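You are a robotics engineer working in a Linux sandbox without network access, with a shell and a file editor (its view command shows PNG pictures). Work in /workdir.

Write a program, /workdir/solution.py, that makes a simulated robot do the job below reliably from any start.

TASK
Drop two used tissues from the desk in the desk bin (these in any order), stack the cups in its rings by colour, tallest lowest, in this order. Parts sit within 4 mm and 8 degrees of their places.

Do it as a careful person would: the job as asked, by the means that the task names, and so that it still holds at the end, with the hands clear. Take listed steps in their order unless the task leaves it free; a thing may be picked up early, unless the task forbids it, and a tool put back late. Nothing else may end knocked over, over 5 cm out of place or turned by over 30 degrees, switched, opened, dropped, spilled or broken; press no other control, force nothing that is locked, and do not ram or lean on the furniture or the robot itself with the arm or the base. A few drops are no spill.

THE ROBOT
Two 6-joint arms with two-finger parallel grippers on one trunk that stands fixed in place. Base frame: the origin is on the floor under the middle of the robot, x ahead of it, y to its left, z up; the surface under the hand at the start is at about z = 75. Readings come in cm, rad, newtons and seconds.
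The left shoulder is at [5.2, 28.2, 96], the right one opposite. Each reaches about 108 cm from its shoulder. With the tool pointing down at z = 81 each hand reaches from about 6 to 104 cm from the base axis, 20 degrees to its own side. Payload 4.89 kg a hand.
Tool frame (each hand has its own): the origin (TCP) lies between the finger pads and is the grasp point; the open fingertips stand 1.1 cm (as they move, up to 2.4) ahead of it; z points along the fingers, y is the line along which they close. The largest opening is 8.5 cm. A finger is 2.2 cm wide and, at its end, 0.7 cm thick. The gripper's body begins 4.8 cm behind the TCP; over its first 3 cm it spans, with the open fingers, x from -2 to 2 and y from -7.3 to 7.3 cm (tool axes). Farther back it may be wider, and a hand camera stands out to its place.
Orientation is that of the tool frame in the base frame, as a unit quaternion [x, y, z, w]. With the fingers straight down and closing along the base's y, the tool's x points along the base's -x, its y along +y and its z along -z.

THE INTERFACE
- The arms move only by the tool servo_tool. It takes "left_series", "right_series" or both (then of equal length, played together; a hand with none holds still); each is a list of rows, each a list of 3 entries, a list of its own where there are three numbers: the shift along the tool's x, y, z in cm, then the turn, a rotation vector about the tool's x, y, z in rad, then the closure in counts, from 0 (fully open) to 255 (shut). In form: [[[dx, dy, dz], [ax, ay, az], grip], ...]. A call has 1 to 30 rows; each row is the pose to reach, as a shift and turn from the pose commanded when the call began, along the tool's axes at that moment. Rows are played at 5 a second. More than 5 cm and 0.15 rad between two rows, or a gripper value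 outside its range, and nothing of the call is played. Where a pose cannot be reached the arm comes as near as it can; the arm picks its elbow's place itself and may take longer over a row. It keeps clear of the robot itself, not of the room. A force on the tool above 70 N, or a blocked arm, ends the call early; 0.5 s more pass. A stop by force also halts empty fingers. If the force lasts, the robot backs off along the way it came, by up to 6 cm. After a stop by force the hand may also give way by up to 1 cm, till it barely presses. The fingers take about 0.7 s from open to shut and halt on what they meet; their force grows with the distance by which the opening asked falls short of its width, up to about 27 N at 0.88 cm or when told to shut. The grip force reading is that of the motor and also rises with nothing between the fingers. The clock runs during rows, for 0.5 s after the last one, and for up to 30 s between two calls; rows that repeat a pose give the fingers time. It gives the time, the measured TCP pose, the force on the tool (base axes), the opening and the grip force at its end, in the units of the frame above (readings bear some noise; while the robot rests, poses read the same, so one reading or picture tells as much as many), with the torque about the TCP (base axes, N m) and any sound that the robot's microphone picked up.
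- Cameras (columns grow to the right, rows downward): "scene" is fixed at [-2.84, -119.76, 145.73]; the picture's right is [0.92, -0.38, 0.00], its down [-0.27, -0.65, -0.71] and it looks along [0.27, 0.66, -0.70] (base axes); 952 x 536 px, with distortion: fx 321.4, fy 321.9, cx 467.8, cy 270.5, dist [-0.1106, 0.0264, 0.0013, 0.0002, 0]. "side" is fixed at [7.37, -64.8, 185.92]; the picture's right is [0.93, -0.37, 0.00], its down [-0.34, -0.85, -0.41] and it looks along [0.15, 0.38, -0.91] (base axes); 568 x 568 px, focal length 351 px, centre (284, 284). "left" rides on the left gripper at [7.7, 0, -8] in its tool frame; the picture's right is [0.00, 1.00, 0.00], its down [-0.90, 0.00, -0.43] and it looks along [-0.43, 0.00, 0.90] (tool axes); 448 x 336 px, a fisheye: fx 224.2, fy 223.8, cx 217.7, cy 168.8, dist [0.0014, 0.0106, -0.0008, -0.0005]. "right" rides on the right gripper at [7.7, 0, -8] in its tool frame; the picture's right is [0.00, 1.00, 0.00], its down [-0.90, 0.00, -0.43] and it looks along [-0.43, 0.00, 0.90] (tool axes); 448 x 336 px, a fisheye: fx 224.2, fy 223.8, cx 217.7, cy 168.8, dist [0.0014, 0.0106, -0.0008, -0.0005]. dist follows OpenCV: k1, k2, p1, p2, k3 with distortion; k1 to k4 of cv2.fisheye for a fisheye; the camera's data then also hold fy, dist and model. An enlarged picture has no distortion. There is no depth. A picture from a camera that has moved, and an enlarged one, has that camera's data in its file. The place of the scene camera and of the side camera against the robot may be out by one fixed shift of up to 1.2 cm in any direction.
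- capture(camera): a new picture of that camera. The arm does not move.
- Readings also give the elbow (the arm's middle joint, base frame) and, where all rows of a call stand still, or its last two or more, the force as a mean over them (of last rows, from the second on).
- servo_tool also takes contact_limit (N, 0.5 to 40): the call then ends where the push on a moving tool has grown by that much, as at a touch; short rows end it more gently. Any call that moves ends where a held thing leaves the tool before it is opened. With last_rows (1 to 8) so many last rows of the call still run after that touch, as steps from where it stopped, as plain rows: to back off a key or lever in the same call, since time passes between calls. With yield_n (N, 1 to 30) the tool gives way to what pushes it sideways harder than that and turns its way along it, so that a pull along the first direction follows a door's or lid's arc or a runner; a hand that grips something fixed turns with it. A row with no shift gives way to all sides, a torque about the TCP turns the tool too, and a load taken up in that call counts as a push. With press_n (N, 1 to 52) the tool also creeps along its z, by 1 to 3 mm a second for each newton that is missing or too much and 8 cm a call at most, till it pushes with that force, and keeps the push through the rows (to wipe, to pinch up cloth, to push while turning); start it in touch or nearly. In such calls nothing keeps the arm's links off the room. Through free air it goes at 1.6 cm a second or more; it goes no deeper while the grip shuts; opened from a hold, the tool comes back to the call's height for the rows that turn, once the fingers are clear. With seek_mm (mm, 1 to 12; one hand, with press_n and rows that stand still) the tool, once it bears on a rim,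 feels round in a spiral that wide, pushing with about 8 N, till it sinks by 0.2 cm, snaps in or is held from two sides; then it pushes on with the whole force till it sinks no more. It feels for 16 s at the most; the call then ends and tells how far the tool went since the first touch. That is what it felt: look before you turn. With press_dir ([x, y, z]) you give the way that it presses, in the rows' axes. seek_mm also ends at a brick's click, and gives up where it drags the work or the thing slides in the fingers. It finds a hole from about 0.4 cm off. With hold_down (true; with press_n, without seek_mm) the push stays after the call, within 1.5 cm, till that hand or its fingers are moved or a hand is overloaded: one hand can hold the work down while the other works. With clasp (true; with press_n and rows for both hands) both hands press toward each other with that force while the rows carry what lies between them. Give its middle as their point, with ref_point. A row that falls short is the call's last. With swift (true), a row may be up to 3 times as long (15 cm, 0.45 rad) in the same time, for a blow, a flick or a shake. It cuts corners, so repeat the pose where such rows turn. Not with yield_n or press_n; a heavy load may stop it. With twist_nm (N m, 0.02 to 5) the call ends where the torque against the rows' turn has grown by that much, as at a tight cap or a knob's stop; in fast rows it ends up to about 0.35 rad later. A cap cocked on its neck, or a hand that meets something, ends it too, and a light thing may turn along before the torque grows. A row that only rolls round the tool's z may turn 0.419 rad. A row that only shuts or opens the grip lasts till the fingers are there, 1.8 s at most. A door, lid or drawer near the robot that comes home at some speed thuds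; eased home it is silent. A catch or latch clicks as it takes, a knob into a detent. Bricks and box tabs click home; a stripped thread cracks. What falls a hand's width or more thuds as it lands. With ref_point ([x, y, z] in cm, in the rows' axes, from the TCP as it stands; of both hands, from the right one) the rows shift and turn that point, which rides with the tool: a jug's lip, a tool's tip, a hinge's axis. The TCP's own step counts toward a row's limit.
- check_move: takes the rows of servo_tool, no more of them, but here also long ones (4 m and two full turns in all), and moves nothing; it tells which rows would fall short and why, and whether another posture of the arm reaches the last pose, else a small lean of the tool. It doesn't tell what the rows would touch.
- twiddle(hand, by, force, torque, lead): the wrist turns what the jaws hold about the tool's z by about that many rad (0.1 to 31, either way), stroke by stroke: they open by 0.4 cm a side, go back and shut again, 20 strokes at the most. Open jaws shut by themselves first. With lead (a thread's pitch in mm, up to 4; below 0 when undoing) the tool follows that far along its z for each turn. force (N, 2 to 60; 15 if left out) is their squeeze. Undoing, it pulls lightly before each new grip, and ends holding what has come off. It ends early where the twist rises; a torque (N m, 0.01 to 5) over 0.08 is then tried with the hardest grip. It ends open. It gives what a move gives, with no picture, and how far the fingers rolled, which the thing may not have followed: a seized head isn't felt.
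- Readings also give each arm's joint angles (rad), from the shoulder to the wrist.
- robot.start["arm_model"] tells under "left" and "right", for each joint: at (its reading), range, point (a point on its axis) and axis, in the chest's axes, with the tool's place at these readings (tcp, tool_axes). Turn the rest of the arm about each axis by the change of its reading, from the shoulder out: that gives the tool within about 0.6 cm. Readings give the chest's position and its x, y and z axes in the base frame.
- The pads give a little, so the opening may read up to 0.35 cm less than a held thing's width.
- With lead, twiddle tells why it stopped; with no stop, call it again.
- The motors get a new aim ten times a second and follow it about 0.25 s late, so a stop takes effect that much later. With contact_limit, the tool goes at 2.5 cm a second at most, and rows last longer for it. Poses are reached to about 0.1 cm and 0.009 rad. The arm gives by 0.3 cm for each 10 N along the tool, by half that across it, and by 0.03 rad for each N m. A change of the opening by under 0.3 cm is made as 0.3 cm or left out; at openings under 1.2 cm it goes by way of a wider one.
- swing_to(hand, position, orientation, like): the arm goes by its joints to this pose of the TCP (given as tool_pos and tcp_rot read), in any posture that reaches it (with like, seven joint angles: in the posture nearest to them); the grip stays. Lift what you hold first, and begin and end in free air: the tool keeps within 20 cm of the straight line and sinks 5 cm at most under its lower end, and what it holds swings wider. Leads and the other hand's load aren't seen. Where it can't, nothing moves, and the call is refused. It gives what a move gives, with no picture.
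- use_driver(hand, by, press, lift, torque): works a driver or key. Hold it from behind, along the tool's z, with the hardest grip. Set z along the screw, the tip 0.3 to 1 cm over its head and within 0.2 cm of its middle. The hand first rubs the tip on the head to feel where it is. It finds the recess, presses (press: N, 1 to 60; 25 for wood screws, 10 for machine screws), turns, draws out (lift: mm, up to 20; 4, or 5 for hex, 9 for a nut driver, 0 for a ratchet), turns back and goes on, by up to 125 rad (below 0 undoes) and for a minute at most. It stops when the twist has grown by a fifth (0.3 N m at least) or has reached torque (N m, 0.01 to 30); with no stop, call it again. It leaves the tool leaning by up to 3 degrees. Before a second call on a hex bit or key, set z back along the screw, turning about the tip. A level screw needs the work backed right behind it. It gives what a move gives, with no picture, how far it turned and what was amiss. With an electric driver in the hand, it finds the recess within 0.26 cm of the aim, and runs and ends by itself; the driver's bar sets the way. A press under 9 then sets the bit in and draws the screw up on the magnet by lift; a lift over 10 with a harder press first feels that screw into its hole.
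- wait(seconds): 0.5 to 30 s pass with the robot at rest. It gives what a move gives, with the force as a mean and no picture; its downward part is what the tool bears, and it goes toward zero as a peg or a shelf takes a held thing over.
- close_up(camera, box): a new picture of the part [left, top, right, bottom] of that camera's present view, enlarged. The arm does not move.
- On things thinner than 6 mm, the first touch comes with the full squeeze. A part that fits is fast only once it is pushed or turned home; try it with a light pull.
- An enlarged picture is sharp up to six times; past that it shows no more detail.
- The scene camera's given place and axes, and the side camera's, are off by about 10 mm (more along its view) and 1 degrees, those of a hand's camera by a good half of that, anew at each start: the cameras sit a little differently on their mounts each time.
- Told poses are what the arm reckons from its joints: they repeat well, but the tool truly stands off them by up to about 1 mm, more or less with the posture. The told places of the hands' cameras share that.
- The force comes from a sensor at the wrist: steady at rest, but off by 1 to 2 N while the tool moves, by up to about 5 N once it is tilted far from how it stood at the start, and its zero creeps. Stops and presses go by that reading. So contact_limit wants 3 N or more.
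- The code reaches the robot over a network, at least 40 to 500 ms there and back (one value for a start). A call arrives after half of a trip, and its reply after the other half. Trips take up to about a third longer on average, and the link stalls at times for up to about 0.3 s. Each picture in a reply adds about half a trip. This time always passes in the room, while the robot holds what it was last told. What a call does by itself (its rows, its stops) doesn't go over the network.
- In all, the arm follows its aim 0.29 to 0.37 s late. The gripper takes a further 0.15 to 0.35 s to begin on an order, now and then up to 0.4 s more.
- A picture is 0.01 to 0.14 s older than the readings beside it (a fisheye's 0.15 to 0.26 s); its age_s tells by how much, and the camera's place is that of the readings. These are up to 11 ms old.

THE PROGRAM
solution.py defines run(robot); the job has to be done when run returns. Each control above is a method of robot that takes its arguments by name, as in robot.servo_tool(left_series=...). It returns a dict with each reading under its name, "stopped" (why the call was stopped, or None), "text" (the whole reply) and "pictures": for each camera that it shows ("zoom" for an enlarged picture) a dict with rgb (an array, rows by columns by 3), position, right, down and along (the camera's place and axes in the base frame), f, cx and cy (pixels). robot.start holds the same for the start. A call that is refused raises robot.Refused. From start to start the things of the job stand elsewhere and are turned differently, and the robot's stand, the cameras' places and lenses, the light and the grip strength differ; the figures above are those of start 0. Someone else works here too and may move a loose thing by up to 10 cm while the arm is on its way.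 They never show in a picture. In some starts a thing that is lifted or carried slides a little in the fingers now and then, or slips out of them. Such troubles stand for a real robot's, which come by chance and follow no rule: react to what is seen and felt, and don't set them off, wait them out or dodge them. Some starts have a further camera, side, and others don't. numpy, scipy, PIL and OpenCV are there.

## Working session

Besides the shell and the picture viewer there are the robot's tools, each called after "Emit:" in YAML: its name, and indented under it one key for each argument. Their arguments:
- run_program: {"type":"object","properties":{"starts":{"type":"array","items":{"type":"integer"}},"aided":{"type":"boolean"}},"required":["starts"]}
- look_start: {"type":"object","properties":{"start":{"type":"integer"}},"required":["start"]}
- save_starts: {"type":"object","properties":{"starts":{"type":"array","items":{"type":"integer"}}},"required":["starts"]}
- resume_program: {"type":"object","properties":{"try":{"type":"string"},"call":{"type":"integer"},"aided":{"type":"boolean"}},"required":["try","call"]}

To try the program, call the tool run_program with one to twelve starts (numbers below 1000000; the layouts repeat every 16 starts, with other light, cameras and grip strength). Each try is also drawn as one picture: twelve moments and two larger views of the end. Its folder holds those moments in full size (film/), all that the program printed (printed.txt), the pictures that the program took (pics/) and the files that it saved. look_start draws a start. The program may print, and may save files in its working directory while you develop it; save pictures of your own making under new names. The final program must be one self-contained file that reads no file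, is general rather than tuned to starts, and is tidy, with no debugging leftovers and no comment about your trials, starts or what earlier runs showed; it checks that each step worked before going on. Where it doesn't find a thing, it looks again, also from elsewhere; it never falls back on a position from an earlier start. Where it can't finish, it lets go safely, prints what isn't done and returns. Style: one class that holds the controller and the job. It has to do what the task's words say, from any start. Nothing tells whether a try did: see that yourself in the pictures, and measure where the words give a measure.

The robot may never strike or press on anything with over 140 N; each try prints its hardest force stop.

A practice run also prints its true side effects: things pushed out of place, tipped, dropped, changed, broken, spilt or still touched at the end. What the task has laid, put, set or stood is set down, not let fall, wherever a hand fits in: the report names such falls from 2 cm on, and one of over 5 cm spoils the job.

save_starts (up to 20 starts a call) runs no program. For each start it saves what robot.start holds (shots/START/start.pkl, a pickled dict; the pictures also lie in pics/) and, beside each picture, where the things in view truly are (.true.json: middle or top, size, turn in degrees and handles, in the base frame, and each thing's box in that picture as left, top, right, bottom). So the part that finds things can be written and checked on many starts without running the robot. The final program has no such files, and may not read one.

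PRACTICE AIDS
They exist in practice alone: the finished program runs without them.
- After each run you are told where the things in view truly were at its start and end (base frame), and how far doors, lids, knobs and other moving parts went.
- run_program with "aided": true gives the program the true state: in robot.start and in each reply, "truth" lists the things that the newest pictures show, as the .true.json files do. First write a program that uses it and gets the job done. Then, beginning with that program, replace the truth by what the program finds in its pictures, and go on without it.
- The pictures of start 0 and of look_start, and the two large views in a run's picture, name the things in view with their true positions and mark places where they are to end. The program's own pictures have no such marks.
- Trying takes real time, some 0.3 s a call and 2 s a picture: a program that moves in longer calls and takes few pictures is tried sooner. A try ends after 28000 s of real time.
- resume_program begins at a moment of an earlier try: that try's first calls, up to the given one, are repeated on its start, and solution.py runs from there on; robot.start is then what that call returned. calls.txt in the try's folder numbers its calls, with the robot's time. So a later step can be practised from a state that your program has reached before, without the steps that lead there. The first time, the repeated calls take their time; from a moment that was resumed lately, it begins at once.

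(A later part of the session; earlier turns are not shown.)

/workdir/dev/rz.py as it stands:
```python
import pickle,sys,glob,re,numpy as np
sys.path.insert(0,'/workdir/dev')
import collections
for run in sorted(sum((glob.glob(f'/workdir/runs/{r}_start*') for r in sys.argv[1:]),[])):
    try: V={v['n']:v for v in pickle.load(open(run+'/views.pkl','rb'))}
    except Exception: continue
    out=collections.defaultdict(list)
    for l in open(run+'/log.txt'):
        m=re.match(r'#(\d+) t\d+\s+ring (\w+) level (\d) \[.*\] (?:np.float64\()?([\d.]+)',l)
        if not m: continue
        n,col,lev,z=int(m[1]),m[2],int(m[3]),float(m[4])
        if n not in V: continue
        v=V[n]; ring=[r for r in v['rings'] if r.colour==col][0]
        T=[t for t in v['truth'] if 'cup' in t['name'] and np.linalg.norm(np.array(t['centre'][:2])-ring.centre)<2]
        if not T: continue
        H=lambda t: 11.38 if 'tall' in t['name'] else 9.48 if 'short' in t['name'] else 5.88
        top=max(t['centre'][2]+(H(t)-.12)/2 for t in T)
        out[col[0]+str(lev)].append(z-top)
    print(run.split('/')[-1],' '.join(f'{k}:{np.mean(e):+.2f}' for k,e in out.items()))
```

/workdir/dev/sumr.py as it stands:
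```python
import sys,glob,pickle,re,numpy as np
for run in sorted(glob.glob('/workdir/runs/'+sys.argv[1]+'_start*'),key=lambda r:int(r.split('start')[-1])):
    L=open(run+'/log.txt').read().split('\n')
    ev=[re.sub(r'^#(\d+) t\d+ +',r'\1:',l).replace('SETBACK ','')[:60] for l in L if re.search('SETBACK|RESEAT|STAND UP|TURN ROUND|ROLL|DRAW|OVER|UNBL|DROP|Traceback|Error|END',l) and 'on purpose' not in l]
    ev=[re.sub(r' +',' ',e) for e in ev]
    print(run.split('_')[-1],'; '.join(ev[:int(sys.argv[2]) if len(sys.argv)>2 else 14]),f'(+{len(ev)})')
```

```bash
cd /workdir; python3 dev/sumr.py 051 40 | cut -c1-220 | head -120; python3 dev/rs.py 051 | cut -c1-200 | head -80
```

```text
start228 183:RESEAT brown [ 0.02 -0.06 0.37]; 234:RESEAT brown [ 0.04 -0.06 0.37]; 265:END cpu 28 (+3)
start239 127:the white ring is not to be seen; 136:UNBLOCK white; 154:STAND UP [54.5 -4.48]; 159:the tall cup is no longer where it was; 169:RESEAT white [-0.01 0.13 2.97]; 192:the white ring is not to be seen; 201:UNBLO
start242 211:RESEAT brown [ 0.01 -0.06 0.38]; 235:RESEAT brown [-0.03 -0.01 0.19]; 266:END cpu 26 (+3)
start254 129:RESEAT white [ 0.03 -0.01 0.26]; 213:RESEAT brown [-0.06 0.06 0.27]; 236:RESEAT brown [-0.04 0.02 0.31]; 259:RESEAT brown [ 0.01 -0.03 0.35]; 310:RESEAT brown [ 0.03 -0.06 0.35]; 332:RESEAT brown [-0.01 -0.0
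start261 193:RESEAT brown [-0.02 0.15 0.27]; 245:RESEAT brown [-0.05 0.14 0.28]; 283:END cpu 27 (+3)
start268 185:RESEAT brown [-0.1 0.06 0.38]; 246:END cpu 20 (+2)
start274 91:the tall cup is no longer where it was; 167:RESEAT white [ 0.01 -0.06 0.23]; 190:RESEAT white [-0.1 -0.02 0.41]; 216:RESEAT white [-0.11 -0.01 0.32]; 239:RESEAT white [-0.12 -0.02 0.26]; 261:RESEAT white [-0.
start280 130:RESEAT white [-0.04 -0.15 0.43]; 210:RESEAT brown [ 0.02 -0.07 0.16]; 261:RESEAT brown [-0. -0.01 0.22]; 284:RESEAT brown [-0.12 -0.02 0.26]; 321:END cpu 33 (+5)
228 b pre +0.4 rel +10.5 | lifted: low dz +0.0 dyaw  +2 top dyaw +13 rel  -1.0 | post +0.0 rel  +0.0 lowdyaw  +1
228 b pre +0.4 rel +10.0 | lifted: low dz +0.1 dyaw  +1 top dyaw +11 rel  -2.5 | post +0.0 rel  +0.5 lowdyaw  -1
239 w pre +0.2 rel  -4.0 | lifted: low dz +0.0 dyaw  -2 top dyaw +12 rel +10.0 | post +0.5 rel  +6.0 lowdyaw  -2
239 w pre +0.5 rel  +6.0 | lifted: low dz +0.0 dyaw  +0 top dyaw  +6 rel -10.5 | post +0.0 rel  -0.5 lowdyaw  +1
242 b pre +0.3 rel  +6.0 | lifted: low dz +0.0 dyaw  +1 top dyaw +11 rel  -6.5 | post +0.2 rel  -4.5 lowdyaw  +0
242 b pre +0.2 rel  -4.5 | lifted: low dz +0.0 dyaw  -2 top dyaw  +6 rel  +3.5 | post +0.0 rel  +0.5 lowdyaw  +0
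254 w pre +0.2 rel  -5.0 | lifted: low dz +1.7 dyaw  +8 top dyaw +12 rel  -1.0 | post -0.1 rel  +0.0 lowdyaw  +7
254 b pre +0.3 rel  -5.0 | lifted: low dz +0.0 dyaw  -1 top dyaw +11 rel  +7.0 | post +0.3 rel  +6.0 lowdyaw  -1
254 b pre +0.3 rel  +6.0 | lifted: low dz +0.0 dyaw  +0 top dyaw  +6 rel -10.5 | post +0.4 rel -10.5 lowdyaw  +0
254 b pre +0.4 rel -10.5 | lifted: low dz +0.0 dyaw  +0 top dyaw +12 rel  +1.5 | post +0.0 rel  -0.5 lowdyaw  +2
254 b pre +0.4 rel +10.5 | lifted: low dz +1.5 dyaw +12 top dyaw +11 rel  +9.5 | post +0.4 rel  +8.5 lowdyaw +13
254 b pre +0.4 rel  +8.5 | lifted: low dz +1.7 dyaw  +6 top dyaw  +6 rel  +8.5 | post +0.0 rel  -0.5 lowdyaw  +7
261 b pre +0.2 rel  -8.0 | lifted: low dz +0.0 dyaw  +0 top dyaw +11 rel  +3.0 | post +0.0 rel  +1.0 lowdyaw  +2
261 b pre +0.2 rel  -7.5 | lifted: low dz +0.0 dyaw  +0 top dyaw +11 rel  +3.5 | post +0.1 rel  +0.5 lowdyaw  +1
268 b pre +0.3 rel +10.5 | lifted: low dz +0.0 dyaw  +0 top dyaw +11 rel  -1.0 | post +0.0 rel  +0.0 lowdyaw  +0
274 w pre +0.2 rel  +8.5 | lifted: low dz +0.1 dyaw  +9 top dyaw +12 rel -11.0 | post +0.4 rel +10.5 lowdyaw  +9
274 w pre +0.4 rel +10.5 | lifted: low dz +0.0 dyaw  +0 top dyaw  +6 rel  -6.0 | post +0.3 rel  -4.0 lowdyaw  -1
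274 w pre +0.3 rel  -4.0 | lifted: low dz +0.0 dyaw  -1 top dyaw +11 rel  +8.0 | post +0.2 rel  +7.0 lowdyaw  -1
274 w pre +0.2 rel  +7.0 | lifted: low dz +0.0 dyaw  +2 top dyaw  +6 rel +11.0 | post +0.3 rel +11.0 lowdyaw  +2
274 w pre +0.3 rel +11.0 | lifted: low dz +0.0 dyaw +10 top dyaw +11 rel -10.5 | post +0.2 rel  -9.5 lowdyaw +10
274 w pre +0.2 rel  -9.5 | lifted: low dz +1.5 dyaw  +5 top dyaw  +5 rel  -9.5 | post +0.3 rel -10.5 lowdyaw  +5
274 b pre +0.2 rel  +5.0 | lifted: low dz +0.0 dyaw  +3 top dyaw +11 rel  -9.5 | post +0.3 rel  -9.5 lowdyaw  +3
274 b pre +0.3 rel  -9.5 | lifted: low dz +0.0 dyaw  -1 top dyaw  +6 rel  -2.5 | post +0.0 rel  -0.5 lowdyaw  -2
274 w pre +0.6 rel  -9.5 | lifted: low dz +1.6 dyaw +11 top dyaw +12 rel  -8.5 | post +0.4 rel  -7.5 lowdyaw +10
274 w pre +0.4 rel  -7.5 | lifted: low dz +0.0 dyaw  +0 top dyaw  +6 rel  -1.5 | post +0.0 rel  -0.5 lowdyaw  -1
280 w pre +0.4 rel  -9.5 | lifted: low dz +0.0 dyaw  -1 top dyaw +12 rel  +3.5 | post +0.0 rel  +0.5 lowdyaw  +1
280 b pre +0.1 rel  +3.5 | lifted: low dz +0.0 dyaw  +1 top dyaw +12 rel  -8.0 | post +0.0 rel  -5.0 lowdyaw  -2
280 b pre +0.2 rel  +5.5 | lifted: low dz +0.0 dyaw  +1 top dyaw +12 rel  -6.0 | post +0.2 rel  -4.0 lowdyaw  +0
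280 b pre +0.2 rel  -4.0 | lifted: low dz +0.0 dyaw  +0 top dyaw  +5 rel  +1.0 | post +0.0 rel  +0.0 lowdyaw  +2
```

```bash
cd /workdir; python3 dev/rz.py 051 | cut -c1-200 | head -60; wc -l dev/sol.py; grep -n "    def " dev/sol.py
```

```text
051_start228 w1:+0.01 w2:+0.03 b1:+0.10 b2:+0.09 b3:+0.07
051_start239 w1:+0.00 b1:+0.09 b2:+0.03 b3:+0.05
051_start242 w1:+0.08 w2:+0.10 b1:+0.14 b2:+0.12 b3:+0.14
051_start254 w1:-0.05 w2:+0.03 b1:+0.04 b2:+0.03 b3:-0.01
051_start261 w1:-0.05 w2:-0.05 b1:-0.08 b2:-0.02 b3:-0.03
051_start268 w1:+0.03 w2:+0.02 b1:+0.00 b2:+0.05 b3:+0.07
051_start274 w1:-0.01 w2:+0.04 b1:+0.08 b2:+0.05 b3:+0.02
051_start280 w1:-0.04 w2:-0.05 b1:-0.07 b2:+0.01 b3:+0.01
1413 dev/sol.py
64:    def __init__(self, robot):
84:    def attitude(pose):
90:    def turn(source, target):
96:    def note(self, reply):
109:    def row(self, arm, pose):
116:    def between(start, end, step, angle):
123:    def at_height(pose, z):
126:    def move(self, arm, *poses, step=3.0, **limits):
147:    def play(self, arm, poses, **limits):
154:    def grip(self, arm, counts, rows=2):
160:    def insist(self, arm, pose, step=3.0):
164:    def rise(self, arm, z=TRAVEL):
168:    def travel(self, arm, pose):
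175:    def reachable(self, arm, pose):
183:    def yaws(arm, point, span=2.6):
188:    def overhead(self, point, z, yaw):
196:    def overreach(self, arm, pose):
213:    def inboard(self, arm, pose):
221:    def outline(opening):
238:    def posts(self, skip=None):
256:    def beside(points, posts):
260:    def clearance(self, pose, outline, posts):
267:    def headroom(self, pose, outline, posts):
273:    def route(self, start, goal, posts):
291:    def choose(self, arm, poses, openings, skip=None, wanted=1.5):
308:    def look(self, arm):
313:    def make_view(self, arm, picture):
329:    def camera(view, mount=None):
334:    def project(self, view, points):
343:    def sample(self, view, image, points):
348:    def grid(centre, half, pitch, z, yaw=0.0):
355:    def at_level(self, view, point, z):
362:    def wood_tint(self, view):
373:    def is_wood(tint):
377:    def is_tissue(tint):
381:    def is_cup(tint, kind):
387:    def is_box(tint):
391:    def is_plate(tint):
394:    def map_desk(self, view):
407:    def overview(self, arm, vantage):
417:    def inset(self, point, depth=WORK_DEPTH):
422:    def on_bin(self, points):
427:    def find_box(self, view, around, half):
446:    def find_bin(self, arm, vantages):
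467:    def place_bin(self, centre, yaw):
474:    def find_circles(self, view, image, around, half, radii, axis=UP):
494:    def spokes(self, axis, count):
500:    def trace(self, view, image, centre, axis, radius, window, outer):
520:    def fit_circle(self, view, centre, axis, radius, give=None, outer=False):
535:            def unpack(x):
539:            def misses(x):
550:    def best_rim(self, view, guesses, radius, give):
562:    def wall_tint(self, view, rim, radius):
567:    def find_rims(self, view, kind, around, half, low, high, axis=UP):
584:    def find_standing(self, view, around, half, slack=1.0):
595:    def calibrate(self):
614:    def adjust_mount(self, views, sightings):
628:        def misses(x):
645:    def vantages(self, first):
650:    def scan_cups(self, view, slack=1.0):
656:    def ring_at(self, point):
660:    def seat(self, ring, level):
665:    def mouth(ring):
669:    def read_ring(self, view, ring):
687:    def place_for(self, ring, level):
692:    def sits_well(self, ring, slack):
699:    def inspect(self, ring, yaw=0.0):
704:    def measure_bin(self):
728:    def silhouette(self, view, cup, margin=0.0):
736:    def stray_colour(self, view, kind):
752:    def fit_fallen(self, sights, kind, middle):
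757:        def cup_at(xy, heading, tilt=np.arctan2(kind.height, kind.radius + 0.1 - kind.foot), rise=0.0):
762:        def lying(x):
765:        def upturned(x):
768:        def propped(x):
771:        def contrast(cup):
788:    def find_leaning(self, views, kind, around, ground):
811:    def spot_fallen(self, view, kind):
824:    def examine(self, kind, middle, ground=DESK + 1.0):
836:    def measure_fallen(self, views, kind, middle, ground):
841:    def rim_of(self, view, cup):
850:    def bare_spot(self, view):
861:    def find_tissues(self, view):
882:    def over_box(self, point, margin=0.0):
887:    def holds_tissue(self):
893:    def pinch_pose(self, spot):
903:    def pick_tissue(self, spot):
929:    def drop_tissue(self, shift):
947:    def clear_tissue(self):
962:    def free_left(self):
969:    def see_held(self, view):
990:    def upright(self, centre, yaw):
998:    def carry(self, goal):
1017:    def room_for(self, kind, poses, skip=None):
1021:    def approach(self, cup, pose):
1039:    def close_on(self, kind, closures):
1051:    def take(self, cup, home):
1072:    def aim(self, view, ring):
1082:    def set_down(self, centre, ring=None):
1104:    def let_go(self, kind):
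1110:    def pose_over(self, cup, skip):
1119:    def stack(self, cup, ring):
1129:    def reseat(self, ring):
1144:    def lying_grasps(self, cup, sides, leans):
1151:    def stand_up(self, cup):
1173:    def turn_round(self, cup):
1193:    def turn_over(self, cup):
1218:    def relay(self, cup, pose, goal, closures):
1231:    def shove(self, cup, point, way):
1245:    def draw_upright(self, cup):
1254:    def push_free(self, cup):
1277:    def missing(self):
1285:    def note_standing(self, view):
1289:    def survey_cups(self):
1309:    def unblock(self, ring):
1326:    def fill(self, ring, slack):
1353:    def free_right(self):
1366:    def report(setback):
1369:    def persist(self, step, recover, tries):
1385:    def tidy_tissues(self):
1390:    def stack_cups(self):
1398:    def run(self):
```

```bash
cd /workdir; sed -n 1,345p dev/sol.py
```

```text
"""Tidy the desk: drop two tissues in the desk bin, then stack the cups in the bin's rings.

The left hand takes the tissues and the right hand the cups. Everything is found with the two hand
cameras. Lengths are in cm and angles in rad. A pose is [x, y, z, yaw, lean x, lean y]: the tool
points down, turned by yaw about the vertical and then leaned about its own x and y.
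"""
import re
from contextlib import suppress
from itertools import product
from types import SimpleNamespace as Record

import cv2
import numpy as np
from scipy.ndimage import gaussian_filter1d, maximum_filter
from scipy.optimize import least_squares, minimize
from scipy.sparse.csgraph import dijkstra
from scipy.spatial.distance import cdist
from scipy.spatial.transform import Rotation

UP = np.array([0.0, 0.0, 1.0])
DESK, DESK_SIZE = 75.0, np.array([60.0, 120.0, 0.0])
TRAVEL = 100.0                      # an empty hand clears everything within the work area here
OVERVIEW = 116.0
TISSUE_VANTAGES, CUP_VANTAGE = ((38.0, 38.0), (42.0, 18.0), (52.0, 8.0), (52.0, 34.0)), (38.0, -26.0)
WORK_DEPTH = 43.0                   # the work area reaches this far from the desk's front edge
PARKED = np.array([54.0, 29.0, 150.0, 0.0, 0.0, -0.8])      # the left hand, high over the right arm
CAMERA = np.array([7.7, 0.0, -8.0])
LEANS = (0.0, 0.3, -0.3, 0.55, -0.55)
SLANTS = np.linspace(-0.75, 0.75, 11)       # leans of the hand at a fallen cup
GENTLY, WARILY = dict(step=0.5, contact_limit=4), dict(step=1.5, contact_limit=8)
PUSH = 0.22                         # how far past its seat a cup is aimed, so that it beds in
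QUARTERS = np.arange(4) * np.pi / 2
ARM_BASE = np.array([6.0, 42.0])    # of the left arm; the right one is its mirror image
WRIST_BACK, WRIST_LINK, FOREARM_OUT = 24.2, 10.0, 13.3
# What flanks the desk: how far beyond its side edge, and from how far behind its front edge on.
FLANKS = {'left': (3.5, -50.0), 'right': (-1.5, 27.0)}

BOX_HALF, BOX_TOP, PLATE_TOP = 10.0, DESK + 9.3, DESK + 0.8
RING_OUT = 15.4                     # from the middle of the box to the line of the two rings

# radius, foot: of the rim's bead and of the base; height: of the bead over the base; depth: of the
# grasp point under the bead. The rest are closures of the fingers in counts: on the way to a cup,
# round a standing, a lying and an upturned one, and to let it go.
WHITE = dict(colour='white', radius=3.70, foot=2.65, depth=0.7,
             approach=0, by_rim=(28, 50), by_wall=(35, 62), by_foot=(76, 102), release=10)
BROWN = dict(colour='brown', radius=3.06, foot=2.3, depth=-0.1,
             approach=30, by_rim=(66, 85), by_wall=(70, 95), by_foot=(92, 116), release=50)
TALL = Record(name='tall cup', height=11.38, **WHITE)
SHORT = Record(name='short cup', height=9.48, **WHITE)
COFFEE = Record(name='coffee cup', height=5.88, **BROWN)
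# side: along the line of the rings; step: by how much a nested cup's rim stands over the one below.
RINGS = (dict(colour='white', side=5.0, radius=3.45, top=DESK + 3.8, step=2.65, cups=(TALL, SHORT)),
         dict(colour='brown', side=-5.0, radius=3.10, top=DESK + 3.0, step=2.2, cups=(COFFEE,) * 3))

# Colours as log(red / green) and log(green / blue), less those of the desk's wood.
TISSUE_TINT = (-0.14, -0.18)
BOX_TINT = (-0.11, 0.03)
WHITE_TINT = (-0.15, -0.10)


class DeskTidier:
    """The controller of both arms, the vision and the job. A setback raises RuntimeError."""

    def __init__(self, robot):
        self.robot = robot
        self.troubles = (RuntimeError, ValueError, robot.Refused)       # ValueError: a fit that breaks down
        self.left, self.right = (
            Record(name=name, side=side, pose=np.zeros(6), counts=0, mount=np.zeros(6), wood=None, edge=None)
            for name, side in (('left', 1), ('right', -1)))
        self.note(robot.start)
        self.knocks = self.setbacks = 0
        self.front = None
        self.bin = None
        self.rings = [Record(centre=None, rims=[], twists=0, blocked=False, **ring) for ring in RINGS]
        self.cups = []
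        self.held = None
        self.spare = None
        self.dropped = 0
        self.calibrated = self.measured = self.checked = False

    # ------------------------------------------------------------------ moving the arms

    @staticmethod
    def attitude(pose):
        """The tool's axes, as columns, at a pose."""
        return (Rotation.from_euler('z', pose[3]) * Rotation.from_quat([0, 1, 0, 0])
                * Rotation.from_rotvec([pose[4], pose[5], 0])).as_matrix()

    @staticmethod
    def turn(source, target):
        """The shortest rotation vector that takes one unit vector to another."""
        axis = np.cross(source, target)
        sine = np.linalg.norm(axis)
        return axis * np.arctan2(sine, np.dot(source, target)) / max(sine, 1e-9)

    def note(self, reply):
        """Take over a reply's readings. The yaw is kept unwrapped."""
        for arm in (self.left, self.right):
            if arm.name + '_tool_pos' not in reply:
                continue
            arm.axes = Rotation.from_quat(reply[arm.name + '_tcp_rot']).as_matrix()
            lean = self.turn(UP, -arm.axes[2])
            plumb = arm.axes @ Rotation.from_rotvec(lean).as_matrix()
            yaw = np.arctan2(-plumb[0, 1], plumb[1, 1])
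            yaw += 2 * np.pi * round((arm.pose[3] - yaw) / (2 * np.pi))
            arm.pose = np.r_[reply[arm.name + '_tool_pos'], yaw, -lean[:2]]
            arm.opening = reply[arm.name + '_opening']

    def row(self, arm, pose):
        """A pose as a row of servo_tool."""
        shift = arm.axes.T @ (pose[:3] - arm.pose[:3])
        turn = Rotation.from_matrix(arm.axes.T @ self.attitude(pose)).as_rotvec()
        return [shift.tolist(), turn.tolist(), int(arm.counts)]

    @staticmethod
    def between(start, end, step, angle):
        """Poses from start (left out) to end, at most step and angle apart."""
        way = np.subtract(end, start)
        count = int(np.ceil(max(1, np.linalg.norm(way[:3]) / step, abs(way[3:]).sum() / angle)))
        return [start + way * k / count for k in range(1, count + 1)]

    @staticmethod
    def at_height(pose, z):
        return np.r_[pose[:2], z, pose[3:]]

    def move(self, arm, *poses, step=3.0, **limits):
        """Go through the poses, clear of what flanks the desk. Tells whether the last one was reached."""
        line, path = [arm.pose], [arm.pose]
        for pose in poses:
            line += self.between(line[-1], pose, step, 0.12)
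        for pose in line[1:]:
            path += self.between(path[-1], self.inboard(arm, pose), step + 0.3, 0.13)
        while len(path) > 1:
            start, part, path = path[0], path[1:23], path[22:]
            stopped = self.play(arm, part + part[-1:] * (1 if len(path) > 1 else 2), **limits)
            if stopped and ('blocked' in stopped or 'passed its limit' in stopped):
                self.knocks += 1
                self.play(arm, self.between(arm.pose, start, 2.0, 0.06)[:4])
                raise RuntimeError(f'the {arm.name} arm met something')
            if stopped:
                self.note(self.robot.wait(seconds=0.5))
            miss = part[-1] - arm.pose
            if np.linalg.norm(miss[:3]) > 0.5 or abs(miss[3:]).sum() > 0.03:
                return False
        return True

    def play(self, arm, poses, **limits):
        """One servo call. Gives the reason why it was stopped, or None."""
        reply = self.robot.servo_tool(**{arm.name + '_series': [self.row(arm, p) for p in poses]}, **limits)
        arm.pose = poses[len(poses) // 2]
        self.note(reply)
        return reply['stopped']

    def grip(self, arm, counts, rows=2):
        """Set the fingers without moving the hand."""
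        arm.counts = counts
        still = [[[0, 0, 0], [0, 0, 0], counts]] * rows
        self.note(self.robot.servo_tool(**{arm.name + '_series': still}))

    def insist(self, arm, pose, step=3.0):
        """Go to a pose, also if a call is cut short on the way. Tells whether it was reached."""
        return any(self.move(arm, pose, step=step) for _ in range(3))

    def rise(self, arm, z=TRAVEL):
        if arm.pose[2] < z - 0.5:
            self.insist(arm, self.at_height(arm.pose, z))

    def travel(self, arm, pose):
        """Up, across and down to a pose. Tells whether it was reached."""
        self.rise(arm)
        if not self.insist(arm, self.at_height(pose, max(pose[2], TRAVEL))):
            return False
        return pose[2] >= TRAVEL or self.move(arm, pose, **WARILY)

    def reachable(self, arm, pose):
        """Whether the arm gets to a pose, coming from above."""
        path = self.between(arm.pose, self.at_height(pose, max(pose[2], TRAVEL)), 50.0, 1.0) + [pose]
        text = self.robot.check_move(**{arm.name + '_series': [self.row(arm, p) for p in path]})['text']
        short = re.search(r'fall short: row ([\d, ]+)', text)
        return not short or max(map(int, re.findall(r'\d+', short[1]))) < len(path) - 1

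    @staticmethod
    def yaws(arm, point, span=2.6):
        """The yaws that the wrist's range allows at a point."""
        way = point[:2] - ARM_BASE * (1, arm.side)
        return np.arctan2(way[1], way[0]) + 0.25 * arm.side + np.linspace(-span, span, 53)

    def overhead(self, point, z, yaw):
        """The pose at height z that puts the hand's camera straight over a point."""
        pose = np.r_[point[:2], z, yaw, 0, 0]
        pose[:2] -= (self.attitude(pose) @ CAMERA)[:2]
        return pose

    # ------------------------------------------------------------------ room for the hand

    def overreach(self, arm, pose):
        """How far the hand, or the forearm that rides outboard of it, is in what flanks the desk."""
        if arm.edge is None:
            return -np.inf
        axes = self.attitude(pose)
        wrist = pose[:3] - WRIST_BACK * axes[:, 2]
        way = wrist[:2] - ARM_BASE * (1, arm.side)
        pan = np.arctan2(way[1], way[0]) + arm.side * np.arcsin(min(FOREARM_OUT / np.linalg.norm(way), 1))
        outboard = arm.side * np.array([-np.sin(pan), np.cos(pan), 0])
        link = arm.side * np.cross(outboard, axes[:, 2])
        forearm = wrist + WRIST_LINK * link / np.linalg.norm(link) + FOREARM_OUT * outboard
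        hand = pose[:3] + np.array([CAMERA, (0, 5, -5), (0, -5, -5), (0, 3, 0), (0, -3, 0)]) @ axes.T
        balls = [(forearm, 6.0), (wrist, 6.0)] + [(point, 2.6) for point in hand]
        beyond, behind = FLANKS[arm.name]
        return max(min(arm.side * (point[1] - arm.edge) - beyond, point[0] - self.front - behind) + radius
                   for point, radius in balls)

    def inboard(self, arm, pose):
        """A pose, shifted sideways till it is clear of what flanks the desk."""
        pose = pose.copy()
        while self.overreach(arm, pose) > 0:
            pose[1] -= 0.25 * arm.side
        return pose

    @staticmethod
    def outline(opening):
        """Points that fill the hand and the wrist, in the tool frame."""
        tip = np.interp(opening, [0, 3, 5.4, 7, 8.5], [2.4, 2.35, 2.05, 1.65, 1.1])
        pad = opening / 2
        blocks = [((-1.1, 1.1), (pad, pad + 1.35), (tip - 4.3, tip)),
                  ((-1.4, 1.4), (pad, pad + 3.15), (-7.0, tip - 4.3)),
                  ((-2.0, 2.0), (0, pad + 1.0), (-7.0, tip - 5.5)),
                  ((-1.4, 1.4), (0, 6.9), (-9.0, -7.0)),
                  ((-5.5, 9.9), (0, 1.7), (-12.0, -8.3)),
                  ((-3.8, 3.8), (0, 3.8), (-22.0, -10.0))]
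        points = []
        for block, pitch in zip(blocks, (0.8, 0.8, 1.2, 1.2, 1.2, 2.5)):
            axes = [np.linspace(a, b, int((b - a) / pitch) + 2) for a, b in block]
            points.append(np.stack(np.meshgrid(*axes), -1).reshape(-1, 3))
        points = np.vstack(points)
        return np.vstack([points, points * [1, -1, 1]])

    def posts(self, skip=None):
        """What stands on the desk, but for skip, as upright cylinders: rows of x, y, radius, top."""
        edge = np.linspace(-BOX_HALF, BOX_HALF, 33)
        wall = [point for t in edge for s in (-BOX_HALF, BOX_HALF) for point in ((s, t), (t, s))]
        posts = [[*xy, 0.2, BOX_TOP + 0.3] for xy in self.on_bin(wall)]
        for ring in self.rings:
            if ring.rims and ring is not skip:
                posts.append([*ring.centre, ring.cups[0].radius + 0.1, ring.rims[-1][2] + 0.15])
            else:
                posts.append([*ring.centre, ring.radius, ring.top])
        for cup in self.cups:
            if cup is not skip:
                top = cup.centre[2] + 0.15 + cup.kind.radius * np.hypot(*cup.axis[:2])
                posts += [[*(cup.centre - cup.axis * t)[:2], cup.kind.radius + 0.1, top]
                          for t in np.linspace(0, cup.kind.height - cup.kind.foot, 3)]
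        return np.array(posts)

    @staticmethod
    def beside(points, posts):
        """The level gap between each point and each post."""
        return cdist(points[:, :2], posts[:, :2]) - posts[:, 2]

    def clearance(self, pose, outline, posts):
        """The least gap between the hand at a pose and the posts or the desk."""
        points = pose[:3] + outline @ self.attitude(pose).T
        points = points[points[:, 2] < max(posts[:, 3].max(), pose[2]) + 3]
        gaps = np.maximum(self.beside(points, posts), points[:, 2:] - posts[:, 3])
        return gaps.min() if points[:, 2].min() > DESK + 0.2 else -1.0

    def headroom(self, pose, outline, posts):
        """The height at which an outline in the tool frame passes safely over the posts and the desk."""
        points = self.at_height(pose, 0)[:3] + outline @ self.attitude(pose).T
        ground = np.where(self.beside(points, posts) < 1.3, posts[:, 3], DESK + 0.5).max(1)
        return (ground + 1.8 - points[:, 2]).max()

    def route(self, start, goal, posts):
        """Poses 1.25 cm apart from start to goal, over the bare desk where there is a way round things."""
        nodes = self.grid((self.front + 23, self.right.edge + 55), (17.5, 45), 2.5, DESK).reshape(-1, 3)
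        nodes = np.vstack([start[:3], goal[:3], nodes])[:, :2]
        risk = np.interp(self.beside(nodes, posts).min(1), (2.5, 7.5), (9, 1))
        risk += [10 * self.over_box(node) + np.interp(self.inset(node), (3, 8), (10, 0)) for node in nodes]
        spans = cdist(nodes, nodes) + 1e-3
        graph = np.where(spans < 6, spans, 30 * spans) * (risk[:, None] + risk)
        onward, chain = dijkstra(graph, indices=1, return_predecessors=True)[1], [0]
        while chain[-1] != 1:
            chain.append(onward[chain[-1]])
        along = np.r_[0, np.cumsum(spans[chain[:-1], chain[1:]])]
        count = 2 + int(max(along[-1] / 1.25, abs(goal - start)[3:].sum() / 0.06))
        poses = np.linspace(start, goal, count)
        for k in (0, 1):
            poses[:, k] = np.interp(np.linspace(0, along[-1], count), along, nodes[chain, k])
        return poses

    def choose(self, arm, poses, openings, skip=None, wanted=1.5):
        """The roomiest pose within reach, with little turning and leaning; None if there is none."""
        outline = np.vstack([self.outline(opening) for opening in openings])
        posts = self.posts(skip)
        poses = np.reshape([pose for pose in poses if self.overreach(arm, pose) < -0.7], (-1, 6))
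        gaps = np.array([self.clearance(pose, outline, posts) for pose in poses])
        worth = (np.minimum(gaps, wanted) - 0.1 * abs(poses[:, 3]) - 2.5 * abs(poses[:, 5])
                 - 0.1 * abs(poses[:, 3] - arm.pose[3]))
        for k in np.argsort(-worth)[:60]:
            wrist = poses[k, :3] - WRIST_BACK * self.attitude(poses[k])[:, 2]
            if (gaps[k] > 0.15 and (abs(poses[k, 5]) < 0.4 or wrist[0] < self.front + WORK_DEPTH + 2)
                    and self.reachable(arm, poses[k])):
                return poses[k]
        return None

    # ------------------------------------------------------------------ camera geometry

    def look(self, arm):
        """A picture of the arm's camera, with its tints and the camera's data."""
        picture = self.robot.capture(camera=arm.name)['pictures'][arm.name]
        return self.make_view(arm, picture)

    def make_view(self, arm, picture):
        rgb = np.asarray(picture['rgb'], np.float32)
        u, _, vt = np.linalg.svd(np.array([picture[k] for k in ('right', 'down', 'along')]).T)
        log = np.log(cv2.GaussianBlur(rgb, (0, 0), 0.8) + 4)
        view = Record(arm=arm, rgb=rgb, place=np.array(picture['position'], float), axes=u @ vt,
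                      focal=np.array([picture['f'], picture['fy']]), lens=picture['dist'],
                      middle=np.array([picture['cx'], picture['cy']]),
                      tint=np.dstack([-np.diff(log, axis=2), log[..., 1]]))
        if arm.wood is None:
            arm.wood = self.wood_tint(view)
        view.tint[..., :2] -= arm.wood
        burnt_out = (rgb[..., 2] > 235) & (rgb.min(2) > 200)        # white paper in strong light
        view.tint[burnt_out, :2] = np.mean([TISSUE_TINT, WHITE_TINT], axis=0)
        return view

    @staticmethod
    def camera(view, mount=None):
        """The camera's place and axes, corrected for how it sits on its mount."""
        mount = view.arm.mount if mount is None else mount
        return view.place + view.axes @ mount[:3], view.axes @ Rotation.from_rotvec(mount[3:]).as_matrix()

    def project(self, view, points):
        """The pixels at which points in the room show."""
        place, axes = self.camera(view)
        local = (points - place) @ axes
        radial = np.hypot(local[..., 0], local[..., 1]) + 1e-9
        angle = np.arctan2(radial, local[..., 2])
        scale = angle * np.polyval([*view.lens[::-1], 1], angle ** 2) / radial
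        return (view.middle + view.focal * local[..., :2] * scale[..., None]).astype(np.float32)

    def sample(self, view, image, points):
        """An image's values where a grid of points in the room shows; NaN outside the picture."""
        return cv2.remap(image, self.project(view, points), None, cv2.INTER_CUBIC, borderValue=(np.nan,) * 4)
```

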